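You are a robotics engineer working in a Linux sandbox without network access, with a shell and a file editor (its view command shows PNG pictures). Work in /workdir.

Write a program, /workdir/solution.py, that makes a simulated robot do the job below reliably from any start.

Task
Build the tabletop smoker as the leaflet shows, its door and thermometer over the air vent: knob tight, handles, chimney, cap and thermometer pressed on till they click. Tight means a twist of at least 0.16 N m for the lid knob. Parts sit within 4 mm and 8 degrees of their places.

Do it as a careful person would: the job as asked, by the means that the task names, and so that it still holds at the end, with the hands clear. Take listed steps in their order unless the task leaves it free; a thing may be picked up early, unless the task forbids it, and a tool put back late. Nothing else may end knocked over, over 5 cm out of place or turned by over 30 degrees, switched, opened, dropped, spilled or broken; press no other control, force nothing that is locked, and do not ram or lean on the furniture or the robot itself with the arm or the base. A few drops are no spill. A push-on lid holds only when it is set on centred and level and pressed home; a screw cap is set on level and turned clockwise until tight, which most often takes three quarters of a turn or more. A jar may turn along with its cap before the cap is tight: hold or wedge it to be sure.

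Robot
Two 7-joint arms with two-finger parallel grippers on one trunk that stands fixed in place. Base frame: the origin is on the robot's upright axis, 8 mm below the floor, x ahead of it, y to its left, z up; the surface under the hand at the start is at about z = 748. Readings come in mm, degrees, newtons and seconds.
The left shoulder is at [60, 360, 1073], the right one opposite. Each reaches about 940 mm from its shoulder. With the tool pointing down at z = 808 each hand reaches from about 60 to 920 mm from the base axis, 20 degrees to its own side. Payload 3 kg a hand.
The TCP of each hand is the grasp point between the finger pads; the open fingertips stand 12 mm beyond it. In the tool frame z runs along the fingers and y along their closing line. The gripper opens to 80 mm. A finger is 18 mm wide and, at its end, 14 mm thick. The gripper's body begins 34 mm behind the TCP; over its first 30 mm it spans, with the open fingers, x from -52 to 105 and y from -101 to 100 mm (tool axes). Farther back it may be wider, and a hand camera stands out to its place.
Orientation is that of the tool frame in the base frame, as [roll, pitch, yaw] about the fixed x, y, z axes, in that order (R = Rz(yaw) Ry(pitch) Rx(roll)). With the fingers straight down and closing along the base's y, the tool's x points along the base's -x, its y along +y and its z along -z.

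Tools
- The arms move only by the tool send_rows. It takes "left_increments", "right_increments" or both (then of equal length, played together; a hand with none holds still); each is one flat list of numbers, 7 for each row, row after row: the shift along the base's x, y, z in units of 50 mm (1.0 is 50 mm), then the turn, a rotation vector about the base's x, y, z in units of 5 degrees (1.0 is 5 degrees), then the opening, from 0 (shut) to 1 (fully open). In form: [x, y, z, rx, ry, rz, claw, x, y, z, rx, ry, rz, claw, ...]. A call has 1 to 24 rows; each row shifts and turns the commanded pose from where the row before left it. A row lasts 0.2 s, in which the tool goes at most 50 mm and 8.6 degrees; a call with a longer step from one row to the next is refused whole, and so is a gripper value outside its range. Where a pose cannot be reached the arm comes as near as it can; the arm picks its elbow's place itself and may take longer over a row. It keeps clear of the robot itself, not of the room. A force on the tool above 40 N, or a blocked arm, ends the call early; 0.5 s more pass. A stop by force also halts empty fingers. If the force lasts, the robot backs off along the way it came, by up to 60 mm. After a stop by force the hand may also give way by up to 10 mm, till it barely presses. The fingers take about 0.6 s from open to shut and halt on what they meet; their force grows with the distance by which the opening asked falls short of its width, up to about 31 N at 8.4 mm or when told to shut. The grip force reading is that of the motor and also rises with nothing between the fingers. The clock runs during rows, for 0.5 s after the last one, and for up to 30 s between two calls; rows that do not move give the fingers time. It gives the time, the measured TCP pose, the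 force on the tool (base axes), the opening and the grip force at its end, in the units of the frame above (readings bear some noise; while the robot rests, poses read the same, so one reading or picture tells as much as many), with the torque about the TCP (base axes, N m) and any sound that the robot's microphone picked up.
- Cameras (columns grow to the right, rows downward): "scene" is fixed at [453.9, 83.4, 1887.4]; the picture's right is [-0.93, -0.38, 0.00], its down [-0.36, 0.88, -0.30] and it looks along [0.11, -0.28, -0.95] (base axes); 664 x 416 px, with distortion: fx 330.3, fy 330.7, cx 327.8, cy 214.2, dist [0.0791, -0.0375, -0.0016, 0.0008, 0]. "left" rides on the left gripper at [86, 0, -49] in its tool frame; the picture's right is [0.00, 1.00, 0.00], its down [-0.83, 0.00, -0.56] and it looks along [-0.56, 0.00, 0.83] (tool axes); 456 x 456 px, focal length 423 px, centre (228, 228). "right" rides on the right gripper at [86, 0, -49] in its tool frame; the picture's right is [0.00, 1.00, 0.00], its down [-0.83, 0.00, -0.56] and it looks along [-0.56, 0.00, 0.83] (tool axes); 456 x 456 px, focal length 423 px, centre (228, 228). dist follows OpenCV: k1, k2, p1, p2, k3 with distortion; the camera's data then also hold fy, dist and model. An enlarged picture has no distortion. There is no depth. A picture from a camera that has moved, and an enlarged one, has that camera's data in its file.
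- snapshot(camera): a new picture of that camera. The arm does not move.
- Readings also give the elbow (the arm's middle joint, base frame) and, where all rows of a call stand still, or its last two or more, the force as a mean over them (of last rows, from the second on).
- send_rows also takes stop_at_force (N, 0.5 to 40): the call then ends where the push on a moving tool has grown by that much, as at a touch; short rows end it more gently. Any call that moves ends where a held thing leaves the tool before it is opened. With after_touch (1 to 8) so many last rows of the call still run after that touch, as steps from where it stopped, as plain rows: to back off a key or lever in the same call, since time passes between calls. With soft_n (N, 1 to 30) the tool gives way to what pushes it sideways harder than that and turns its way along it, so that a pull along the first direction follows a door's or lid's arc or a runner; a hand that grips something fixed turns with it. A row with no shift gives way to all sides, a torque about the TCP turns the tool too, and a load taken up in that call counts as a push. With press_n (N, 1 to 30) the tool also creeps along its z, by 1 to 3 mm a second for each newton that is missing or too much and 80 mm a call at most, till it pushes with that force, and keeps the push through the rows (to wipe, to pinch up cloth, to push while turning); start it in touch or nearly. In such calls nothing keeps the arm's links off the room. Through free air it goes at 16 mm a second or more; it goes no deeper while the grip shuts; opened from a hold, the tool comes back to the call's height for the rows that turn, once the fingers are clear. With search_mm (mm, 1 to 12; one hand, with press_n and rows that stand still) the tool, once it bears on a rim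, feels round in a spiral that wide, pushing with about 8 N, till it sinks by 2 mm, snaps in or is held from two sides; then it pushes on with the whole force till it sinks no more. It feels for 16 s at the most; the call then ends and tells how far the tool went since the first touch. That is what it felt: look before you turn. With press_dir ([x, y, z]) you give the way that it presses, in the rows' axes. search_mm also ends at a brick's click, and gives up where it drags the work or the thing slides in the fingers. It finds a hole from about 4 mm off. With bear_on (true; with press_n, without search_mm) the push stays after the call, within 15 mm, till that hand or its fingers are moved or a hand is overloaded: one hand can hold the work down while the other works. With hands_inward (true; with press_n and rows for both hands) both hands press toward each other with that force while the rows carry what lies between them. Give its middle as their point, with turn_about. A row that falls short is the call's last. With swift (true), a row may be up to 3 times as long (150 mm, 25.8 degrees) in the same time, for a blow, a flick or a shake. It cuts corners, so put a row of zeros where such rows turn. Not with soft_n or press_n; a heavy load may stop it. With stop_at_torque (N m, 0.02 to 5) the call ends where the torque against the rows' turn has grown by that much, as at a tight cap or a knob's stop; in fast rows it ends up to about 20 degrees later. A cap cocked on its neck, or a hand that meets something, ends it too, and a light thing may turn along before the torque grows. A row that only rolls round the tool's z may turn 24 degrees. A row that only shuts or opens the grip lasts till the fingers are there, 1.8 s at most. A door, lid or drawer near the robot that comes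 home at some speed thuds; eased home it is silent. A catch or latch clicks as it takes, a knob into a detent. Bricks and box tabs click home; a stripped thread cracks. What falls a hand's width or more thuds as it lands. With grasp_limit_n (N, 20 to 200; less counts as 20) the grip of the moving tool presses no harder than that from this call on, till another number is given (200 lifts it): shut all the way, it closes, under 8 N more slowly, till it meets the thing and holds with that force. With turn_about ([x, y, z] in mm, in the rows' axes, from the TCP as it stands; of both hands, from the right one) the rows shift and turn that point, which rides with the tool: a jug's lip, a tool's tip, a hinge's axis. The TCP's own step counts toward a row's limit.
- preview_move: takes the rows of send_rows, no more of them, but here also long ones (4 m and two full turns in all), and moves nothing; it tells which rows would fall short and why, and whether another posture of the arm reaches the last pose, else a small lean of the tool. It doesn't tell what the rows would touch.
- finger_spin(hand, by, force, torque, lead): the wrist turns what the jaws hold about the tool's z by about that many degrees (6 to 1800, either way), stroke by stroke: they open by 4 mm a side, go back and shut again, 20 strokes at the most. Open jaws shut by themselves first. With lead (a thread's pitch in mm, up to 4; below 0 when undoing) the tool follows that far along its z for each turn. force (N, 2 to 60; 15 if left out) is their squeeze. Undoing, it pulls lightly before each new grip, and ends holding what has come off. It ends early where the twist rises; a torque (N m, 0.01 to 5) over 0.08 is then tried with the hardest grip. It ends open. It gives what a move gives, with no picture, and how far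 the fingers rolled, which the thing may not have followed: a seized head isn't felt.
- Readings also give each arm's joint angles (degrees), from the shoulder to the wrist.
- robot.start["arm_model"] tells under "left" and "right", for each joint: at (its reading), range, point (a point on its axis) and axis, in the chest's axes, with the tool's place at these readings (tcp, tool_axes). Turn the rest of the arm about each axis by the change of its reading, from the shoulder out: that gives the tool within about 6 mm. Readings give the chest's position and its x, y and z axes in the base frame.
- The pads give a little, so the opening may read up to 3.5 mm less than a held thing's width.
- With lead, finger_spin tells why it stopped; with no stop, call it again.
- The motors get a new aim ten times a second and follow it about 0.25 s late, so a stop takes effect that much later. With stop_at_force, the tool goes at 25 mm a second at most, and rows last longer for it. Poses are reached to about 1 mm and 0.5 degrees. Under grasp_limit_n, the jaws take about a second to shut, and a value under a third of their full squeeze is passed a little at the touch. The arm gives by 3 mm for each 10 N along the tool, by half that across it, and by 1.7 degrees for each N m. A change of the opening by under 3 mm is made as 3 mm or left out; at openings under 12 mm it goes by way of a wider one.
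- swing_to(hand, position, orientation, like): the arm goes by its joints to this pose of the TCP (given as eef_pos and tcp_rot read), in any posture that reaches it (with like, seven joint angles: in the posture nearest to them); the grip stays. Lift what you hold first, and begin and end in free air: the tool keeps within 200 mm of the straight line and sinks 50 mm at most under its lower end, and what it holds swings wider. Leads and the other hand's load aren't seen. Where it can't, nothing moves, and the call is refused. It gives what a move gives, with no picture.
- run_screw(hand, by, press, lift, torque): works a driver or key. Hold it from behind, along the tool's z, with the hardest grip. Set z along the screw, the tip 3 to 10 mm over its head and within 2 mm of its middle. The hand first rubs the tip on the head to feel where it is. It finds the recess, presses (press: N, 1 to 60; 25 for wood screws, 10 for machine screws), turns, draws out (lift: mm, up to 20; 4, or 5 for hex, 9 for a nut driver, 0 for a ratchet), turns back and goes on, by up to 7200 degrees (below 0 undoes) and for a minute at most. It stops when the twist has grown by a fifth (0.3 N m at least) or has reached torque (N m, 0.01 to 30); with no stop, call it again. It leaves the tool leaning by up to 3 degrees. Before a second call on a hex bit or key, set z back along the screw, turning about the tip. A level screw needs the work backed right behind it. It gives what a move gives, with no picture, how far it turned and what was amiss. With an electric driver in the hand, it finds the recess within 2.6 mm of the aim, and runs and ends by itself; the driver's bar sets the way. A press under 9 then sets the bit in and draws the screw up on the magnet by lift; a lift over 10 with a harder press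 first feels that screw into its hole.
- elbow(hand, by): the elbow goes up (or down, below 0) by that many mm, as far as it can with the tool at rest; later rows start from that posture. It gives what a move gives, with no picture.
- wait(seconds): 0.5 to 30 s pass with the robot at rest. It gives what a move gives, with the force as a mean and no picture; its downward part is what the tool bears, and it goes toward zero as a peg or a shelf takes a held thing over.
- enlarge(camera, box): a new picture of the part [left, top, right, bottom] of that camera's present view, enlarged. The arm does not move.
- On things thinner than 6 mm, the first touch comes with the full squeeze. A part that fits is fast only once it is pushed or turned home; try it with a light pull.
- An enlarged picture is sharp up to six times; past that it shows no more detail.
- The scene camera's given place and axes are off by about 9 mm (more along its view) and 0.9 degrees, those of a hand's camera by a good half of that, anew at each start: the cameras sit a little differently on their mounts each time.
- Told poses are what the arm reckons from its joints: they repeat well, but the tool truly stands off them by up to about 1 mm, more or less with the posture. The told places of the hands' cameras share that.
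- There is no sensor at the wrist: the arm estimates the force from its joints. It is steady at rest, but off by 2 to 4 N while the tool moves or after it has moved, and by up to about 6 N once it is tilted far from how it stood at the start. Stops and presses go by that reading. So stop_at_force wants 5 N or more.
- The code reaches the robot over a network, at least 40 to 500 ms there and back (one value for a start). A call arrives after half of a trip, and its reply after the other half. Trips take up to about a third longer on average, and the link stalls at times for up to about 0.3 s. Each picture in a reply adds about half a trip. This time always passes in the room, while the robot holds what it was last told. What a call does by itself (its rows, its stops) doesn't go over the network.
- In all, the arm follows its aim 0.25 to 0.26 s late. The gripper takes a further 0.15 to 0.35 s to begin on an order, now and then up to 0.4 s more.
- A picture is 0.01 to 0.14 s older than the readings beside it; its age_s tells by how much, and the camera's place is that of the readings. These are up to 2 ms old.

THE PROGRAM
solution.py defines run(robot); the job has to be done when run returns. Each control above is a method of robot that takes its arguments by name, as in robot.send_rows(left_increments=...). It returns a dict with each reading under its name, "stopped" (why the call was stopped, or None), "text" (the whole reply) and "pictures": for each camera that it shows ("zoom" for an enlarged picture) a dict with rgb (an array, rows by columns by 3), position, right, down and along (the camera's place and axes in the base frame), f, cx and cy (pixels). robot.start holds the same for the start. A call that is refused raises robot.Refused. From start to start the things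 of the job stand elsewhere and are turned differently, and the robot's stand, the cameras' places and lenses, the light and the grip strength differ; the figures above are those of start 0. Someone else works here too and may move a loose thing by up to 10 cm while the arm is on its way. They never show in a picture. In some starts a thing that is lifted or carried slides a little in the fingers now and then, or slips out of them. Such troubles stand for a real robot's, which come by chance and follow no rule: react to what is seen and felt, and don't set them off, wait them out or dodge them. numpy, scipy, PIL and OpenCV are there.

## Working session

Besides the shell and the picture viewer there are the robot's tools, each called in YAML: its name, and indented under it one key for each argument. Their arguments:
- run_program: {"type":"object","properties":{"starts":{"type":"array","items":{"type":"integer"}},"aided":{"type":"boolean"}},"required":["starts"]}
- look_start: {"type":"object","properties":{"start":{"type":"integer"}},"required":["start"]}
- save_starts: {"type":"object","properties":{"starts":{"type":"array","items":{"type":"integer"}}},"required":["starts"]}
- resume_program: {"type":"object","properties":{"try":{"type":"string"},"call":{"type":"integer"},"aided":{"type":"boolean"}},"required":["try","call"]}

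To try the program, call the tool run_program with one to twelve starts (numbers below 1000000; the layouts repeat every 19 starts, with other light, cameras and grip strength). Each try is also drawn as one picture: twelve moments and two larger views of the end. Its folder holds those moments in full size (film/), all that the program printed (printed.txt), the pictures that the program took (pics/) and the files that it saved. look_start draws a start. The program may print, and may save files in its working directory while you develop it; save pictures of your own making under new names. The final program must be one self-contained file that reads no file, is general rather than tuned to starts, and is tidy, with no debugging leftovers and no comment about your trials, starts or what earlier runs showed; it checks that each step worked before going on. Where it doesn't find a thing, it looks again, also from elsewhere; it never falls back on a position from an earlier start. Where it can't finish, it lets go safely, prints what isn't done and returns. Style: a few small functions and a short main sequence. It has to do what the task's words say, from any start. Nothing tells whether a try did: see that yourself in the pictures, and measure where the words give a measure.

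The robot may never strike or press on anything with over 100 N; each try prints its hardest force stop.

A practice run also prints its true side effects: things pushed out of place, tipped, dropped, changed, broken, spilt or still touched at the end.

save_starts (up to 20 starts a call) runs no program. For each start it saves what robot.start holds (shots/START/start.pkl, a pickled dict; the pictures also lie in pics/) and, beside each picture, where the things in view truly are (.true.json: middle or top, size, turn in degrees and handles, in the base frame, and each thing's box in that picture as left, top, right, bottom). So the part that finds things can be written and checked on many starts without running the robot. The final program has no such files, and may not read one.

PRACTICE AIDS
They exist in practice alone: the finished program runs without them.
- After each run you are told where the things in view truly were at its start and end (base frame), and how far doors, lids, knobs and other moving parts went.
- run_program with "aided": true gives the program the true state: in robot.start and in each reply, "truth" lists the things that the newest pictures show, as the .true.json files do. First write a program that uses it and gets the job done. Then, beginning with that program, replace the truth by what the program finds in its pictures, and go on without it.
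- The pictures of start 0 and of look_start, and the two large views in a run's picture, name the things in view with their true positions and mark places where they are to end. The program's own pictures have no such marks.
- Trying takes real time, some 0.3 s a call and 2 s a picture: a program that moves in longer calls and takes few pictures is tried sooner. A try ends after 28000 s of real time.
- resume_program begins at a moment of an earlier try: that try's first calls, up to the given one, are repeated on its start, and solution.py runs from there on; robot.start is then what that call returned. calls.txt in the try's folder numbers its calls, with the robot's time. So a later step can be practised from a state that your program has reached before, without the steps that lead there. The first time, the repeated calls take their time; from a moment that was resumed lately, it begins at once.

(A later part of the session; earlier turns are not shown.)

```bash
cd /workdir && ls
```

```text
ba.py
cal.pkl
cal0.pkl
dev.py
devpatch.py
ed.py
lay.py
m0.pkl
mk.py
mont.py
pics
ref.pkl
rep.sh
runs
sf.py
sh.py
shots
solution.py
src
st.py
start0
t1.py
t2.py
t3.py
t4.py
t5.py
t6.py
t7.py
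tri.py
tune.py
vt.py
w0.pkl
```

```bash
cd /workdir && cat src/a_geometry.py src/b_shapes.py
```

```text
"""Builds the tabletop smoker.

Every part is a wire model that is fitted to the edges in the hand cameras' pictures. The same
models give the clearances for grasps and paths. Units are mm, degrees and newtons. A part's frame
has its origin in the middle of its foot, x from its front to its back and z up.
"""
import contextlib
import copy
import functools
import itertools
from dataclasses import dataclass, replace

import cv2
import numpy as np
from numpy.linalg import inv, norm
from scipy.optimize import least_squares
from scipy.spatial.transform import Rotation


class Trouble(Exception):
    """A step did not work out."""


class Missing(Trouble):
    def __init__(self, name):
        super().__init__(f"the {name} is not where it was expected")
        self.name = name


# ---------------------------------------------------------------- frames and solids

def frame(x=0, y=0, z=0, roll=0, pitch=0, yaw=0):
    pose = np.eye(4)
    pose[:3, :3] = Rotation.from_euler("xyz", [roll, pitch, yaw], degrees=True).as_matrix()
    pose[:3, 3] = x, y, z
    return pose


def apply(pose, points):
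    return points @ pose[:3, :3].T + pose[:3, 3]


def turn_of(pose):
    return Rotation.from_matrix(pose[:3, :3]).as_rotvec(degrees=True)


def yaw_of(pose):
    return np.degrees(np.arctan2(pose[1, 0] - pose[0, 1], pose[0, 0] + pose[1, 1]))


def wrap(angle, period=360):
    return (angle + period / 2) % period - period / 2


def line(start, end, spacing):
    """Rows of a point and the direction of the edge there."""
    span = np.subtract(end, start)
    count = max(1, round(norm(span) / spacing))
    points = start + np.outer((np.arange(count) + 0.5) / count, span)
    return np.c_[points, np.tile(span / norm(span), (count, 1))]


def circle(radius, z, spacing):
    angle = np.linspace(0, 2 * np.pi, max(4, round(2 * np.pi * radius / spacing)), endpoint=False)
    cos, sin = np.cos(angle), np.sin(angle)
    return np.c_[radius * cos, radius * sin, z + 0 * cos, -sin, cos, 0 * cos]


class Box:
    """A block between two bounds on each axis; a single number means as far to either side."""

    def __init__(self, *bounds, at=np.eye(4), drawn=True):
        self.low, self.high = np.transpose([(-b, b) if np.isscalar(b) else b for b in bounds]) * 1.0
        self.at, self.back, self.drawn = at, inv(at), drawn

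    def edges(self, spacing, eye=None):
        corners = np.array(list(itertools.product(*zip(self.low, self.high))))
        return np.vstack([line(a, b, spacing) for a, b in itertools.combinations(corners, 2)
                          if (a != b).sum() == 1])

    def distance(self, points):
        beyond = np.maximum(self.low - points, points - self.high)
        return norm(np.maximum(beyond, 0), axis=1) + np.minimum(beyond.max(1), 0)

    def hides(self, points, eye):
        bounds = np.array([self.low + SKIN, self.high - SKIN])[:, None]
        along = (bounds - points) / (eye - points + 1e-9)
        return np.maximum(along.min(0).max(1), 0) < np.minimum(along.max(0).min(1), 1)


class Tube:
    """A cone's frustum between two (radius, z) rims, hollow if its wall is thin."""

    def __init__(self, low, high, wall=np.inf, at=np.eye(4), drawn=True):
        self.rims, self.wall = np.array([low, high], float), wall
        self.slope = (high[0] - low[0]) / (high[1] - low[1])
        self.at, self.back, self.drawn = at, inv(at), drawn

    def outside(self, points):
        radius = np.interp(points[..., 2], self.rims[:, 1], self.rims[:, 0])
        return np.hypot(points[..., 0], points[..., 1]) - radius

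    def edges(self, spacing, eye=None):
        """The rims and, seen from an eye, the two outlines."""
        found = [circle(r - w, z, spacing) for r, z in self.rims for w in (0, self.wall) if r > w]
        if eye is not None:
            cosine = (self.rims[0, 0] + self.slope * (eye[2] - self.rims[0, 1])) / norm(eye[:2])
            for side in (-1, 1) if abs(cosine) < 1 else ():
                angle = np.arctan2(eye[1], eye[0]) + side * np.arccos(cosine)
                ends = [(r * np.cos(angle), r * np.sin(angle), z) for r, z in self.rims]
                found.append(line(*ends, spacing))
        return np.vstack(found)

    def distance(self, points):
        out = self.outside(points)
        across = np.maximum(out, -self.wall - out) / np.hypot(1, self.slope)
        along = np.maximum(self.rims[0, 1] - points[:, 2], points[:, 2] - self.rims[1, 1])
        return np.hypot(across.clip(0), along.clip(0)) + np.minimum(np.maximum(across, along), 0)

    def hides(self, points, eye):
        ray = eye - points + 1e-9
        ends = (self.rims[:, 1:] + [[SKIN], [-SKIN]] - points[:, 2]) / ray[:, 2]
        first, last = np.sort(ends, axis=0).clip(0, 1)
        speed = (ray[:, :2] ** 2).sum(1)
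        nearest = -(points[:, :2] * ray[:, :2]).sum(1) / speed
        miss = norm(points[:, :2] + nearest[:, None] * ray[:, :2], axis=1)
        flare = self.slope * ray[:, 2]
        deepest = nearest + flare * miss / np.sqrt(speed * np.maximum(speed - flare ** 2, 1e-9))
        out = self.outside(points + np.array([first, last, deepest.clip(first, last)])[..., None] * ray)
        return (first < last) & (out.min(0) < -SKIN) & (out.max(0) > SKIN - self.wall)


SKIN = 0.05  # an edge on a solid's surface is not hidden by so thin a layer of it


def lathe(*profile, **options):
    return [Tube(low, high, **options) for low, high in zip(profile, profile[1:]) if high[1] > low[1]]


class Shape:
    """Solids that make up a rigid thing."""

    def __init__(self, *solids):
        self.solids = solids
        self.wire = np.vstack([apply(s.at, s.edges(4)[:, :3]) for s in solids])
        self.bounds = Box(*zip(self.wire.min(0), self.wire.max(0)))
        self.middle = (self.bounds.low + self.bounds.high) / 2
        self.radius = norm(self.wire - self.middle, axis=1).max()

    @functools.cache
    def drawing(self, marks):
        """The same shape, drawn by the marks that tell its turn or else by its round rest."""
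        solids = self.solids_at(np.eye(4))
        for solid in solids:
            solid.drawn &= marks == (isinstance(solid, Box) or norm(solid.at[:2, 2:] * [100, 1]) > 5)
        return Shape(*solids)

    def solids_at(self, pose):
        solids = [copy.copy(solid) for solid in self.solids]
        for solid in solids:
            solid.at, solid.back = pose @ solid.at, inv(pose @ solid.at)
        return solids


@dataclass(eq=False)
class Body:
    """A shape somewhere in the base frame."""
    shape: Shape
    pose: np.ndarray

    @property
    def middle(self):
        return apply(self.pose, self.shape.middle)

    def edges(self, spacing, eye):
        found = []
        for solid in (s for s in self.shape.solids if s.drawn):
            pose = self.pose @ solid.at
            edges = solid.edges(spacing, apply(inv(pose), eye))
            found.append(np.c_[apply(pose, edges[:, :3]), edges[:, 3:] @ pose[:3, :3].T])
        return np.vstack(found)

    def hides(self, points, eye):
        points, eye = apply(inv(self.pose), points), apply(inv(self.pose), eye)
        hidden = self.shape.bounds.hides(points, eye)
        if hidden.any():
            hidden[hidden] = np.any([s.hides(apply(s.back, points[hidden]), apply(s.back, eye))
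                                     for s in self.shape.solids], axis=0)
        return hidden

    def distance(self, other, limit):
        """How near the other body's edges come to this one, if nearer than the limit."""
        points = apply(inv(self.pose) @ other.pose, other.shape.wire)
        points = points[self.shape.bounds.distance(points) < limit]
        if not len(points):
            return limit
        return min(s.distance(apply(s.back, points)).min() for s in self.shape.solids)


def clearance(movers, obstacles, limit):
    for a, b in itertools.product(movers, obstacles):
        if norm(a.middle - b.middle) < a.shape.radius + b.shape.radius + limit:
            limit = min(limit, a.distance(b, limit), b.distance(a, limit))
    return limit


# ---------------------------------------------------------------- the parts' shapes

def around(*angles):
    return [frame(yaw=angle) for angle in angles]


def front_patch(radius, angle, low, high):
    """The outline of a plate or window that reaches so far to either side of a round wall's front."""
    skin = (-radius - 0.1, -radius)
    return ([Box(skin, 0.1, (low, high), at=at) for at in around(-angle, angle)]
            + [Box(skin, radius * np.radians(angle) / 3, (z, z + 0.1), at=at)
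               for at in around(-angle / 1.5, 0, angle / 1.5) for z in (low, high)])


BOWL = Shape(
    Tube((64, 37), (66, 40), drawn=False), *lathe((66, 40), (90, 65), (90, 100), wall=3),
    Tube((55, 40), (55, 48), wall=3),
    *(Tube((4, 0), (4, 0.3), at=at @ frame(-91, 0, 81, pitch=-90)) for at in around(-10.8, -3.6, 3.6, 10.8)),
    *front_patch(91, 15.7, 68, 93),
    *(Tube((4, 8), (4, 50), at=at @ frame(92, pitch=-18)) for at in around(0, 120, 240)))
BASKET = Shape(
    Tube((50, 0), (50, 42), wall=3), Tube((47, 0), (47, 22), wall=26, drawn=False),
    Tube((47, 0), (47, 3), drawn=False))
CHUNK = Shape(*lathe((18.3, 0), (18.3, 35.5), (17, 36)))
BARREL = Shape(
    Tube((90, 12), (90, 132), wall=3), Tube((85.5, 0), (85.5, 18), wall=3), *front_patch(86.6, 14.6, 33.5, 63.5),
    *(Box(x, sorted((side * y, side * 34.4)), (22.4, 70.3)) for side in (1, -1)
      for x, y in (((-102.6, -86), 31.2), ((-102.6, -100.6), 25))),
    Box((-102.6, -86), 34.4, (22.4, 24)),
    *(Box(15.9, y, (94.5, 105.8), at=at) for at in around(0, 180) for y in ((89, 110.5), (115.6, 119))),
    *(Box((inner, 87), 6, (z - 3, z), at=at) for at in around(*range(30, 360, 60)) for inner, z in ((78, 112), (68, 67))))
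DOOR = Shape(Box(1.5, 29.6, (0, 50)), Box(4, 11.5, (50, 67.5)))
HANDLE = Shape(Box(12, 2, (0, 13)), Box(34.2, 7.2, (13.8, 30.2)))
PAN = Shape(
    Tube((57, 0), (57, 3)), Tube((59, 3), (65, 29), wall=2, drawn=False), Tube((75, 30), (75, 31), wall=12),
    *lathe((4, 3), (4, 50), (9, 50), (9, 63)))
GRATE = Shape(
    Tube((83.6, 0.9), (83.6, 2.1), wall=2.4), Box(2, 17, (3, 26)),
    *(Tube((1.2, -half), (1.2, half), at=frame(x, 0, 1.5, roll=90))
      for x in 13.7 * np.arange(-5, 6) for half in [np.sqrt(81 ** 2 - x ** 2)]))
LID = Shape(
    *lathe((85.5, 0), (85.5, 8), (91, 8), (91, 11), (90, 11), (86, 35), (68, 56), (3, 56), (3, 70)),
    Tube((10.5, 56), (10.5, 68), wall=2, at=frame(45)), Tube((9, 56), (9, 60), at=frame(45), drawn=False),
    Tube((7.7, 56), (7.7, 68), wall=3, at=frame(-46)), Tube((6, 56), (6, 60), at=frame(-46), drawn=False))
KNOB = Shape(*lathe((8, 0), (8, 15.5), (11, 15.5), (15, 20), (15, 30.5), (11, 34)))
CHIMNEY = Shape(Tube((13.7, 0), (13.7, 60), wall=1.8))
CAP = Shape(*lathe((10.5, 0), (10.5, 10.5), (19, 10.5), (19, 19.5), (2, 28)))
THERMOMETER = Shape(*lathe((0.8, 0), (2, 4), (2, 40), (18, 40), (18, 52)))
STAND = Shape(Box(35, 125, (0, 10)), Box(11, (95, 117), (10, 46)),
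              *(Box(x, (-120, -54), (10, 22)) for x in ((-5.5, -2), (2, 5.5))))
REST = Shape(Box(40, 45, (0, 7)),
             *(Box(17, (y - 6, y + 6), (7, 20)) for y in (-25, 25)))
LEAFLET = Shape(Box(1, 210, (0, 297), at=frame(pitch=30)))
TABLE = Shape(Box((0, 1200), 1100, (-60, -0.5), drawn=False))


@functools.cache
def finger_shape(opening):
    """Both fingers in the tool's frame: pads, their carriers and the links to the gripper's body."""
    solids = []
    for at in (np.diag([1, side, 1, 1]) @ frame(y=opening / 2) for side in (1, -1)):
        solids += [Box((8.8, 9), y, (-6, 9.6), at=at) for y in ((0, 9.4), (9.4, 14.3))]
        solids += [Box(8.9, (0, 14.3), (-6, 9.5), at=at, drawn=False), Box(5.5, (0, 14.3), (9, 12), at=at, drawn=False),
                   Box(8.9, (-6, 0), (-20, 0), at=at @ frame(0, 14.3, -6, roll=34), drawn=False),
                   Box(11, (12, 26), (-34, -23), at=at, drawn=False)]
    return Shape(*solids)


WRIST = Shape(
    Box(15, 102, (-50, -34)), Box(23, 102, (-100, -50)), Box((-52, -33), 16, (-82, -43)),
    Box(12, 12, (-36, 0), at=frame(86, 0, -49, pitch=-34)), Box((20, 85), 6, (-100, -60)), Tube((50, -260), (50, -100)),
    Box(75, 75, (-150, -115)))
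FOREARM = Shape(Tube((70, -150), (70, 300), at=frame(pitch=-90)))
```

```bash
cd /workdir && cat src/c_vision.py src/d_arm.py src/e_parts.py
```

```text
# ---------------------------------------------------------------- seeing

def camera_pose(picture):
    pose = frame(*picture["position"])
    pose[:3, :3] = Rotation.from_matrix(np.transpose([picture[k] for k in ("right", "down", "along")])).as_matrix()
    return pose


class Shot:
    """A hand camera's picture, kept as its edges."""

    def __init__(self, picture, lens, opening):
        self.lens, self.focal = lens, picture["f"]
        self.centre = np.array([picture["cx"], picture["cy"]]) - 0.5
        self.told = camera_pose(picture)
        self.fingers = Body(finger_shape(round(opening, 1)), self.told @ inv(lens.mount))
        self.rgb = np.ascontiguousarray(picture["rgb"], np.uint8)
        self.size = np.array(self.rgb.shape[1::-1])
        smooth = cv2.GaussianBlur(np.float32(self.rgb), (0, 0), 0.8)
        light = np.sqrt(cv2.GaussianBlur(smooth, (0, 0), 6) + 10)
        dx, dy = cv2.Scharr(smooth, -1, 1, 0) / light, cv2.Scharr(smooth, -1, 0, 1) / light
        self.tensor = np.dstack([(dx * dx).sum(2), (dx * dy).sum(2), (dy * dy).sum(2)])
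        self.tensor /= np.median(self.tensor[..., 0] + self.tensor[..., 2]) + 1e-6
        self.maps = {}

    @property
    def pose(self):
        return self.told @ self.lens.error

    def project(self, points):
        local = apply(inv(self.pose), points)
        return local[..., :2] / np.maximum(local[..., 2:], 1) * self.focal + self.centre

    def shows(self, pixels, margin=3):
        return ((pixels > margin) & (pixels < self.size - 1 - margin)).all(-1)

    def closeness(self, body):
        """By how much a near body's edges may stray by more pixels than a far one's."""
        return np.clip(250 / norm(body.middle - self.pose[:3, 3]), 1, 2)

    def outline(self, body, others=()):
        """The body's edge points in view, and their normals in the picture."""
        eye = self.pose[:3, 3]
        pixel = norm(body.middle - eye) / self.focal
        if not self.shows(self.project(body.middle), -1.5 * body.shape.radius / pixel):
            return np.zeros((0, 3)), np.zeros((0, 2))
        edges = body.edges(max(3 * pixel, body.shape.radius / 50), eye)
        edges = edges[self.shows(self.project(edges[:, :3]))]
        for blocker in {body, self.fingers, *others}:
            edges = edges[~blocker.hides(edges[:, :3], eye)]
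        pixels = self.project(edges[:, :3])
        along = self.project(edges[:, :3] + 0.1 * edges[:, 3:]) - pixels
        normals = along[:, ::-1] * [1, -1] / (norm(along, axis=1, keepdims=True) + 1e-9)
        apart = np.unique(np.round(pixels / 1.5) @ [1, 4096], return_index=True)[1]
        return edges[apart, :3], normals[apart]

    def nearest_edges(self, points, normals, reach):
        """Where the picture has an edge across each normal, within so many pixels, and how clear it is."""
        steps = np.arange(-reach - 1, reach + 1.1, 0.5)
        pixels = self.project(points)
        probes = np.float32(pixels[:, None] + steps[:, None] * normals[:, None])
        slope, clear = edge_strength(cv2.remap(self.tensor, probes, None, cv2.INTER_CUBIC), normals[:, None])
        before, here, after = slope[:, :-2], slope[:, 1:-1], slope[:, 2:]
        clear = clear[:, 1:-1] * ((here >= before) & (here > after))
        offset = steps[1:-1] + 0.25 * (after - before) / np.maximum(2 * here - before - after, 1e-6)
        best = np.arange(len(points)), (clear * np.exp(-(steps[1:-1] / reach) ** 2)).argmax(1)
        return pixels + offset[best].clip(-reach - 1, reach + 1)[:, None] * normals, clear[best]

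    def edge_maps(self, blur):
        """For 12 directions: how much better than its surroundings a pixel fits an edge near by."""
        if blur not in self.maps:
            disc = cv2.getStructuringElement(cv2.MORPH_ELLIPSE, (2 * blur + 1,) * 2)
            maps = []
            for angle in np.arange(12) * np.pi / 12:
                near = cv2.dilate(edge_strength(self.tensor, np.float32([np.cos(angle), np.sin(angle)]))[1], disc)
                maps.append(cv2.GaussianBlur(near, (0, 0), 0.3 + blur / 2) - cv2.blur(near, (41, 41)))
            self.maps[blur] = np.pad(np.float16(maps), ((0, 0), (1, 1), (1, 1)))
        return self.maps[blur]


def edge_strength(tensor, normal):
    """The slope across an edge with this normal, and from 0 to 1 how clearly there is one."""
    x, y = normal[..., 0], normal[..., 1]
    across = tensor[..., 0] * x * x + 2 * tensor[..., 1] * x * y + tensor[..., 2] * y * y
    along = tensor[..., 0] + tensor[..., 2] - across
    clear = (across - 4 * along).clip(0)
    return np.sqrt(across.clip(0)), clear / (clear + 6)


@dataclass
class Lens:
    """A camera's told place on its tool, and how it truly sits off that."""
    mount: np.ndarray
    error: np.ndarray


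def grid(step, *spans):
    """Shifts that fill a box about zero."""
    axes = [step * np.arange(-(span // step), span // step + 1) for span in (*spans, 0)[:3]]
    return np.stack(np.meshgrid(*axes), -1).reshape(-1, 3)


def scan(body, shots, shifts, others=(), blur=1, count=150):
    """Tries the body at these shifts from its pose. Gives the best score and the body there."""
    total, seen = np.zeros(len(shifts)), count / 3
    for shot in shots:
        points, normals = shot.outline(body, others)
        some = np.random.default_rng(0).permutation(len(points))[:count]
        direction = np.round(np.arctan2(normals[some, 1], normals[some, 0]) * 12 / np.pi).astype(int) % 12
        x, y, z = (np.float32(apply(inv(shot.pose), points[some]).T[:, None])
                   + np.float32(shifts @ shot.pose[:3, :3]).T[..., None])
        column, row = (np.int32(v * shot.focal / z + middle + 1.5).clip(0, size + 1)
                       for v, middle, size in zip((x, y), np.float32(shot.centre), shot.size))
        total += shot.edge_maps(round(blur * shot.closeness(body)))[direction, row, column].sum(1, dtype=np.float32)
        seen += len(some)
    return total.max() / seen, Body(body.shape, frame(*shifts[total.argmax()]) @ body.pose)


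def ranked(scored):
    return sorted(scored, key=lambda entry: -entry[0])


def score(body, shots, others=(), count=300):
    return scan(body, shots, np.zeros((1, 3)), others, count=count)[0]


def turned_to_fit(body, shots, others):
    """The round body, turned about its axis to where its marks fit best."""
    marks = (Body(body.shape.drawing(True), body.pose @ turn) for turn in around(*range(0, 360, 2)))
    return Body(body.shape, max(marks, key=lambda turned: score(turned, shots, others, count=10 ** 6)).pose)


def brownness(body, shots):
    """The share of the body's picture that is about as brown as the table."""
    brown = [False]
    for shot in shots:
        pixels = shot.project(body.middle + 0.7 * (apply(body.pose, body.shape.wire) - body.middle))
        column, row = np.int32(pixels[shot.shows(pixels)]).T
        red, _, blue = shot.rgb[row, column].T + 5.0
        brown.extend(red > 1.35 * blue)
    return np.mean(brown)


def search(shape, poses, span, shots, others=()):
    """Looks for the shape within a span of each pose. Gives scores and bodies, the best first."""
    rough = ranked(scan(Body(shape, pose), shots, grid(4, span, span), others, blur=3, count=90) for pose in poses)
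    found = [scan(body, shots, grid(1, 6, 6), others)[1] for _, body in rough[:12]]
    for body in found:
        fit(body, shots, STANDING, others, about=frame(*body.pose[:3, 3]))
    return ranked((score(body, shots, others), body) for body in found)


STANDING = [3, 3, 0.3, 0.1, 0.1, 8]  # the slack of a thing that stands at a known height


def adjust(sightings, place, slack):
    """Finds the numbers for place() that lay each (shot, body, others) on the picture's edges.

    slack tells how far each number is expected to lie from zero.
    """
    def misses(trial):
        place(trial * slack)
        return np.concatenate([((shot.project(apply(body.pose, points)) - found) * normals).sum(1)
                               for shot, body, points, normals, found in matches])

    amounts, unit = np.zeros(len(slack)), np.eye(len(slack))
    for reach in (4, 3, 2, 1.5):
        matches, weights = [], []
        for shot, body, others in sightings:
            points, normals = shot.outline(body, others)
            if len(points):
                pixels = reach * shot.closeness(body)
                found, clear = shot.nearest_edges(points, normals, pixels)
                matches.append((shot, body, apply(inv(body.pose), points), normals * 2 / pixels, found))
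                weights.extend(clear * min(1, np.sqrt(200 / len(points))))
        if not matches:
            break
        miss, step = misses(amounts), 0 * amounts
        slopes = np.transpose([(misses(amounts + 0.01 * way) - miss) / 0.01 for way in unit])
        for _ in range(8):
            trusted = slopes.T * (weights / (1 + (miss + slopes @ step) ** 2)) ** 2
            step = -np.linalg.solve(trusted @ slopes + unit, trusted @ miss + amounts)
        amounts += step
        place(amounts * slack)
    return amounts * slack


def fit(body, shots, slack, others=(), about=None):
    """Moves the body onto its edges, by shifts and turns in the frame 'about' (its own by default)."""
    about = body.pose if about is None else about
    offset = inv(about) @ body.pose

    def place(amounts):
        body.pose = about @ frame(*amounts) @ offset

    return adjust([(shot, body, others) for shot in shots], place, slack)


def crossing(first, second, pixels):
    """Where the rays through paired pixels of two shots meet, and by how much they miss."""
    a, b = (np.c_[(p - shot.centre) / shot.focal, np.ones(len(p))] @ shot.pose[:3, :3].T
            for shot, p in zip((first, second), pixels))
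    base, across = second.pose[:3, 3] - first.pose[:3, 3], np.cross(a, b)
    depth = (np.cross(base, b) * across).sum(1) / (across ** 2).sum(1)
    return first.pose[:3, 3] + depth[:, None] * a, across @ base / norm(across, axis=1)


def common_spots(shots, table):
    """Pairs of shots with the pixels of spots on or over the table that both show."""
    sift = cv2.SIFT_create(1500, contrastThreshold=0.01, enable_precise_upscale=True)
    spots, pairs = {}, []
    for shot in shots:
        grey = np.uint8(16 * np.sqrt(np.float32(cv2.cvtColor(shot.rgb, cv2.COLOR_RGB2GRAY))))
        keys, looks = sift.detectAndCompute(grey, None)
        if len(keys) > 1:
            spots[shot] = np.array([key.pt for key in keys]), np.sqrt(looks / looks.sum(1, keepdims=True))
    for a, b in itertools.combinations(spots, 2):
        twins = np.array([(best.queryIdx, best.trainIdx)
                          for best, second in cv2.BFMatcher().knnMatch(spots[a][1], spots[b][1], k=2)
                          if best.distance < 0.75 * second.distance], int).reshape(-1, 2)
        pixels = np.array([spots[a][0][twins[:, 0]], spots[b][0][twins[:, 1]]])
        points, miss = crossing(a, b, pixels)
        good = (abs(miss) < 35) & (abs(points[:, 2] - table - 40) < 100)
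        if good.sum() >= 6:
            pairs.append((a, b, pixels[:, good]))
    return pairs


def centre_on_fingers(shots):
    """Shifts the lens of these shots to the place from which the fingers look as they do."""
    shifts = []
    for shot in shots:
        seen = scan(shot.fingers, [shot], grid(0.8, 18, 18, 18), blur=2)[1]
        shifts.append((shot.fingers.middle - seen.middle) @ shot.pose[:3, :3])
    shots[0].lens.error = frame(*np.median(shifts, axis=0))


def align_lenses(shots, lenses, table):
    """Corrects the lenses till the shots agree with each other. Gives the table's height."""
    for lens in lenses:
        centre_on_fingers([shot for shot in shots if shot.lens is lens])
    pairs, rough = common_spots(shots, table), [lens.error for lens in lenses]

    def misses(amounts):
        for lens, error, own in zip(lenses, rough, amounts.reshape(-1, 6)):
            lens.error = error @ frame(*own * LENS_SLACK)
        return np.concatenate([amounts] + [miss * min(1, np.sqrt(30 / len(miss)))
                                               for miss in (crossing(*pair)[1] for pair in pairs)])

    amounts = np.zeros(6 * len(lenses))
    for scale in (8, 2, 0.7):
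        amounts = least_squares(misses, amounts, loss="cauchy", f_scale=scale).x
    misses(amounts)
    points, miss = (np.concatenate(part) for part in zip(*(crossing(*pair) for pair in pairs)))
    heights = points[(abs(miss) < 1.5) & (abs(points[:, 2] - table) < 35), 2]
    return heights[np.exp(-((heights - heights[:, None]) / 2) ** 2).sum(1).argmax()]


LENS_SLACK = np.array([0.7, 0.7, 0.7, 0.6, 0.6, 0.6])


def fit_lenses(shots, lenses, bodies, table):
    """Fits the lenses, the table's height and the bodies' places together. Gives the height."""
    errors, poses = [lens.error for lens in lenses], [body.pose for body in bodies]

    def place(amounts):
        for lens, error, own in zip(lenses, errors, amounts[1:13].reshape(-1, 6)):
            lens.error = error @ frame(*own)
        for body, pose, (x, y, yaw) in zip(bodies, poses, amounts[13:].reshape(-1, 3)):
            body.pose = pose @ frame(x, y, amounts[0], yaw=yaw)

    sightings = [(shot, body, bodies) for shot in shots for body in (shot.fingers, *bodies)]
    return table + adjust(sightings, place, [5] + [2, 2, 2, 0.3, 0.3, 0.3] * 2 + [3, 3, 3] * len(bodies))[0]


# ---------------------------------------------------------------- moving

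DOWN = frame(pitch=180)
DOWNWARD = [0, 0, -1]
NEAREST, FARTHEST = 232, 717  # from the shoulder to the wrist
MOST_SPIN = 148  # of the hand, either way from the middle of its range


def tool_pose(position, yaw, tilt=0):
    """Fingers down, and leaning by the tilt away from the camera, which looks along the yaw."""
    return frame(*position, pitch=-tilt, yaw=yaw) @ DOWN


def heading(tool):
    return yaw_of(tool @ DOWN)


def raised(pose, height):
    return frame(z=height) @ pose


class Arm:
    """One arm with its latest readings."""

    def __init__(self, robot, name):
        self.robot, self.name, self.side = robot, name, 1 if name == "left" else -1
        self.shoulder = np.array([60, 360 * self.side, 1073])
        self.clicked = False
        self.note(robot.start)
        self.opening = min(self.width, 80)
        self.lens = Lens(inv(self.pose) @ camera_pose(robot.start["pictures"][name]), np.eye(4))
        self.home = tool_pose([390, 590 * self.side, 1200], 35 * self.side)

    def note(self, reply):
        self.pose = frame(*reply[self.name + "_eef_pos"], *reply[self.name + "_tcp_rot"])
        self.width, self.joints = reply[self.name + "_width"], reply[self.name + "_joint angles"]
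        self.push, self.twist = reply[self.name + "_ft_force"][2], reply[self.name + "_ft_torque"][2]
        self.clicked |= any("heard" in line and "snap" in line for line in reply["text"].splitlines())
        return reply["stopped"]

    def shoot(self):
        self.note(self.robot.wait(seconds=0.5))
        return Shot(self.robot.snapshot(camera=self.name)["pictures"][self.name], self.lens, self.width)

    def send(self, steps, **options):
        """Plays steps of a shift and a turn each. Gives why they were stopped, if they were."""
        rows = [[*step[:3] / 50, *step[3:] / 5, self.opening / 80] for step in steps]
        for first in range(0, len(rows), 24):
            increments = {self.name + "_increments": np.ravel(rows[first:first + 24]).tolist()}
            stopped = self.note(self.robot.send_rows(**increments, **options))
            if stopped:
                return stopped
        return None

    def follow(self, *poses, pace=45, **options):
        """Goes through the poses, at most by the pace in a row."""
        steps = []
        for before, after in zip((self.pose, *poses), poses):
            step = np.r_[after[:3, 3] - before[:3, 3], turn_of(after @ inv(before))]
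            count = int(max(norm(step[:3]) / pace, norm(step[3:]) / 8.4)) + 1
            steps += [step / count] * count
        return self.send(steps, **options)

    def move(self, *poses, **options):
        stopped = self.follow(*poses, **options)
        if stopped:
            raise Trouble(f"the {self.name} hand was stopped: {stopped}")

    def aim(self, pose):
        """Takes out what is left of the way to a pose near by."""
        for _ in range(3):
            if norm(self.pose[:3, 3] - pose[:3, 3]) < 0.4 and norm(turn_of(inv(self.pose) @ pose)) < 0.4:
                break
            self.move(pose, pace=10)

    def stay(self, rows, **options):
        return self.send(np.zeros((rows, 6)), **options)

    def jaws(self, opening):
        if opening != self.opening:
            self.opening = opening
            self.stay(3)

    def wrist(self, pose):
        """From the shoulder to the middle of the wrist."""
        axis = pose[:3, 2]
        flange = pose[:3, 3] - 207 * axis - self.shoulder
        outward = flange * [1, 1, 0]
        outward -= (outward @ axis) * axis
        return flange - 88 * outward / norm(outward)

    def polar(self, pose):
        """Radius, bearing, height, spin and lean of a pose, seen from the shoulder."""
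        x, y, z = pose[:3, 3] - self.shoulder
        bearing, yaw = np.degrees(np.arctan2(y, x)), heading(pose)
        lean = turn_of(frame(yaw=-yaw) @ pose @ DOWN)
        return np.r_[np.hypot(x, y), bearing, z, wrap(yaw - bearing + 45 * self.side), lean]

    def from_polar(self, polar):
        """That pose, or the nearest to it within reach."""
        radius, bearing, z, spin = polar[:4]
        pose = frame(*self.shoulder, yaw=bearing) @ frame(radius, 0, z, yaw=spin - 45 * self.side)
        pose[:3, :3] = pose[:3, :3] @ Rotation.from_rotvec(polar[4:], degrees=True).as_matrix() @ DOWN[:3, :3]
        wrist = self.wrist(pose)
        out = norm(wrist[:2])
        allowed = np.clip(out, *np.sqrt((np.square([NEAREST, FARTHEST]) - wrist[2] ** 2).clip(0)))
        pose[:2, 3] += wrist[:2] * (allowed / out - 1)
        return pose

    def strain(self, pose):
        """How awkward a pose is for the arm: infinite if out of reach."""
        stretch, spin = norm(self.wrist(pose)), abs(self.polar(pose)[3])
        if not NEAREST < stretch < FARTHEST or spin > MOST_SPIN:
            return np.inf
        return max(0, stretch - 690, 270 - stretch) / 4 + (spin / 90) ** 2

    def bodies(self, pose, opening):
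        """The fingers, the hand and the forearm at a pose."""
        wrist = self.wrist(pose)
        forearm = frame(*self.shoulder + wrist, yaw=np.degrees(np.arctan2(wrist[1], wrist[0])))
        return [Body(finger_shape(round(opening)), pose), Body(WRIST, pose), Body(FOREARM, forearm)]

    def leg(self, start, end):
        change = abs(end - start)
        count = int(max(norm(change[:3] * [1, 12, 1]) / 40,
                        (abs((end - start)[[1, 3]].sum()) + norm(change[4:])) / 8)) + 1
        return [self.from_polar(polar) for polar in np.linspace(start, end, count + 1)]

    def travel(self, goal, obstacles, load=None):
        """Goes up, across and down to the goal, no higher than is needed to clear everything."""
        def is_clear(pose):
            carried = [Body(load.shape, pose @ load.pose)] if load else []
            return clearance(self.bodies(pose, max(self.width, self.opening)) + carried, obstacles, 25) >= 25

        start, end = self.polar(self.pose), self.polar(goal)
        for height in np.arange(max(start[2], end[2]), max(start[2], end[2], 130) + 25, 25):
            over = [np.r_[polar[:2], height, polar[3:]] for polar in (start, end)]
            if all(is_clear(pose) for pose in self.leg(*over)):
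                break
        corners = [start, *over, end]
        poses = [pose for a, b in zip(corners, corners[1:]) for pose in self.leg(a, b)[1:]]
        self.move(*poses, pace=30 if load else 48)

    def park(self, obstacles):
        """Leaves the table to the other arm and straightens the elbow."""
        if norm(self.pose[:3, 3] - self.home[:3, 3]) > 20:
            self.travel(self.home, obstacles)
        if abs(self.joints[2]) > 20:
            orientation = Rotation.from_matrix(self.home[:3, :3]).as_euler("xyz", degrees=True)
            with contextlib.suppress(self.robot.Refused):
                self.note(self.robot.swing_to(hand=self.name, position=self.home[:3, 3].tolist(),
                                              orientation=orientation.tolist(), like=[-35, -29, 0, 128, 0, 80, 0]))


# ---------------------------------------------------------------- the leaflet

@dataclass(eq=False)
class Grip:
    """Where the middle of the pads goes on a part; they close along that frame's y."""
    at: np.ndarray
    width: float
    opening: float  # to take it
    release: float  # to let go of it
    cost: float = 0


@dataclass(eq=False)
class Part:
    name: str
    shape: Shape
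    host: str  # the part that takes it
    seat: np.ndarray  # its place in the host's frame
    depth: float  # of its way in, from the seat's mouth
    symmetry: int  # the turn after which it is the same again
    grips: list
    fastening: str = "loose"

    @property
    def headroom(self):
        """The height over its seat at which it is clear of its host."""
        return SHAPES[self.host].bounds.high[2] - self.seat[2, 3] + 12


ROUND = 15


def centre_grips(z, width):
    return [Grip(frame(x, 0, z), width, width + 16, width + 12, cost=4 * abs(x)) for x in (0, -4, 4)]


HANDLE_GRIPS = [Grip(frame(side * x, 0, z), 16, 28, 20, cost)
                for side in (1, -1) for x, z, cost in ((27, 27, 0), (31, 26, 1), (30, 29.5, 4))]
PARTS = [
    Part("basket", BASKET, "bowl", frame(z=40), 8, ROUND, [Grip(frame(0, 48.5, 36), 3, 22, 18)]),
    Part("chunk", CHUNK, "basket", frame(z=3), 20, ROUND, [Grip(frame(z=32), 36.5, 52, 44)]),
    Part("barrel", BARREL, "bowl", frame(z=88), 12, 360,
         [Grip(at @ frame(0, 88.5, 123), 3, 20, 18) for at in around(*range(0, 360, 10))]),
    Part("door", DOOR, "barrel", frame(-97, 0, 24), 47, 180,
         [Grip(frame(-5, 0, z), 24, 38, 32, cost) for z, cost in ((62, 0), (66, 3))]),
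    Part("left handle", HANDLE, "barrel", frame(0, 113, 92.5), 13, 180, HANDLE_GRIPS, "push"),
    Part("right handle", HANDLE, "barrel", frame(0, -113, 92.5), 13, 180, HANDLE_GRIPS, "push"),
    Part("pan", PAN, "barrel", frame(z=39), 45, ROUND,
         [Grip(frame(z=z), 18, 36, 30, cost) for z, cost in ((61, 0), (65, 5))]),
    Part("grate", GRATE, "barrel", frame(z=112), 20, 180,
         [Grip(frame(z=18, yaw=90), 4, 22, 18), Grip(frame(z=19), 34, 48, 44, cost=6)]),
    Part("lid", LID, "barrel", frame(z=124), 8, 360,
         [Grip(at @ frame(z=67.5), 6, 22, 18) for at in around(*range(0, 180, 15))]),
    Part("knob", KNOB, "lid", frame(z=56), 14, ROUND, centre_grips(25, 30), "screw"),
    Part("chimney", CHIMNEY, "lid", frame(45, 0, 56), 12, ROUND, centre_grips(49, 27.5), "press"),
    Part("cap", CAP, "chimney", frame(z=50), 10, ROUND, centre_grips(18, 38), "press"),
    Part("thermometer", THERMOMETER, "lid", frame(-46, 0, 28), 40, ROUND, centre_grips(48, 36), "press")]

# What there is to find at first: the shape, the turns to try for one that isn't round, and what it holds.
LAYOUT = {
    "barrel": (BARREL, None, {}), "bowl": (BOWL, None, {}), "lid": (LID, None, {}),
    "pan": (PAN, [0], {}), "grate": (GRATE, None, {}), "basket": (BASKET, [0], {}),
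    "stand": (STAND, range(-56, 57, 8), {"thermometer": (0, 105, 10), "chimney": (0, 45, 10),
                                         "cap": (0, -12, 10), "door": (0, -88, 10)}),
    "rest": (REST, range(-90, 90, 15), {"left handle": (0, 25, 7), "right handle": (0, -25, 7)}),
    "chunk": (CHUNK, [0], {}), "knob": (KNOB, [0], {})}
SHAPES = {"bowl": BOWL} | {part.name: part.shape for part in PARTS}
```

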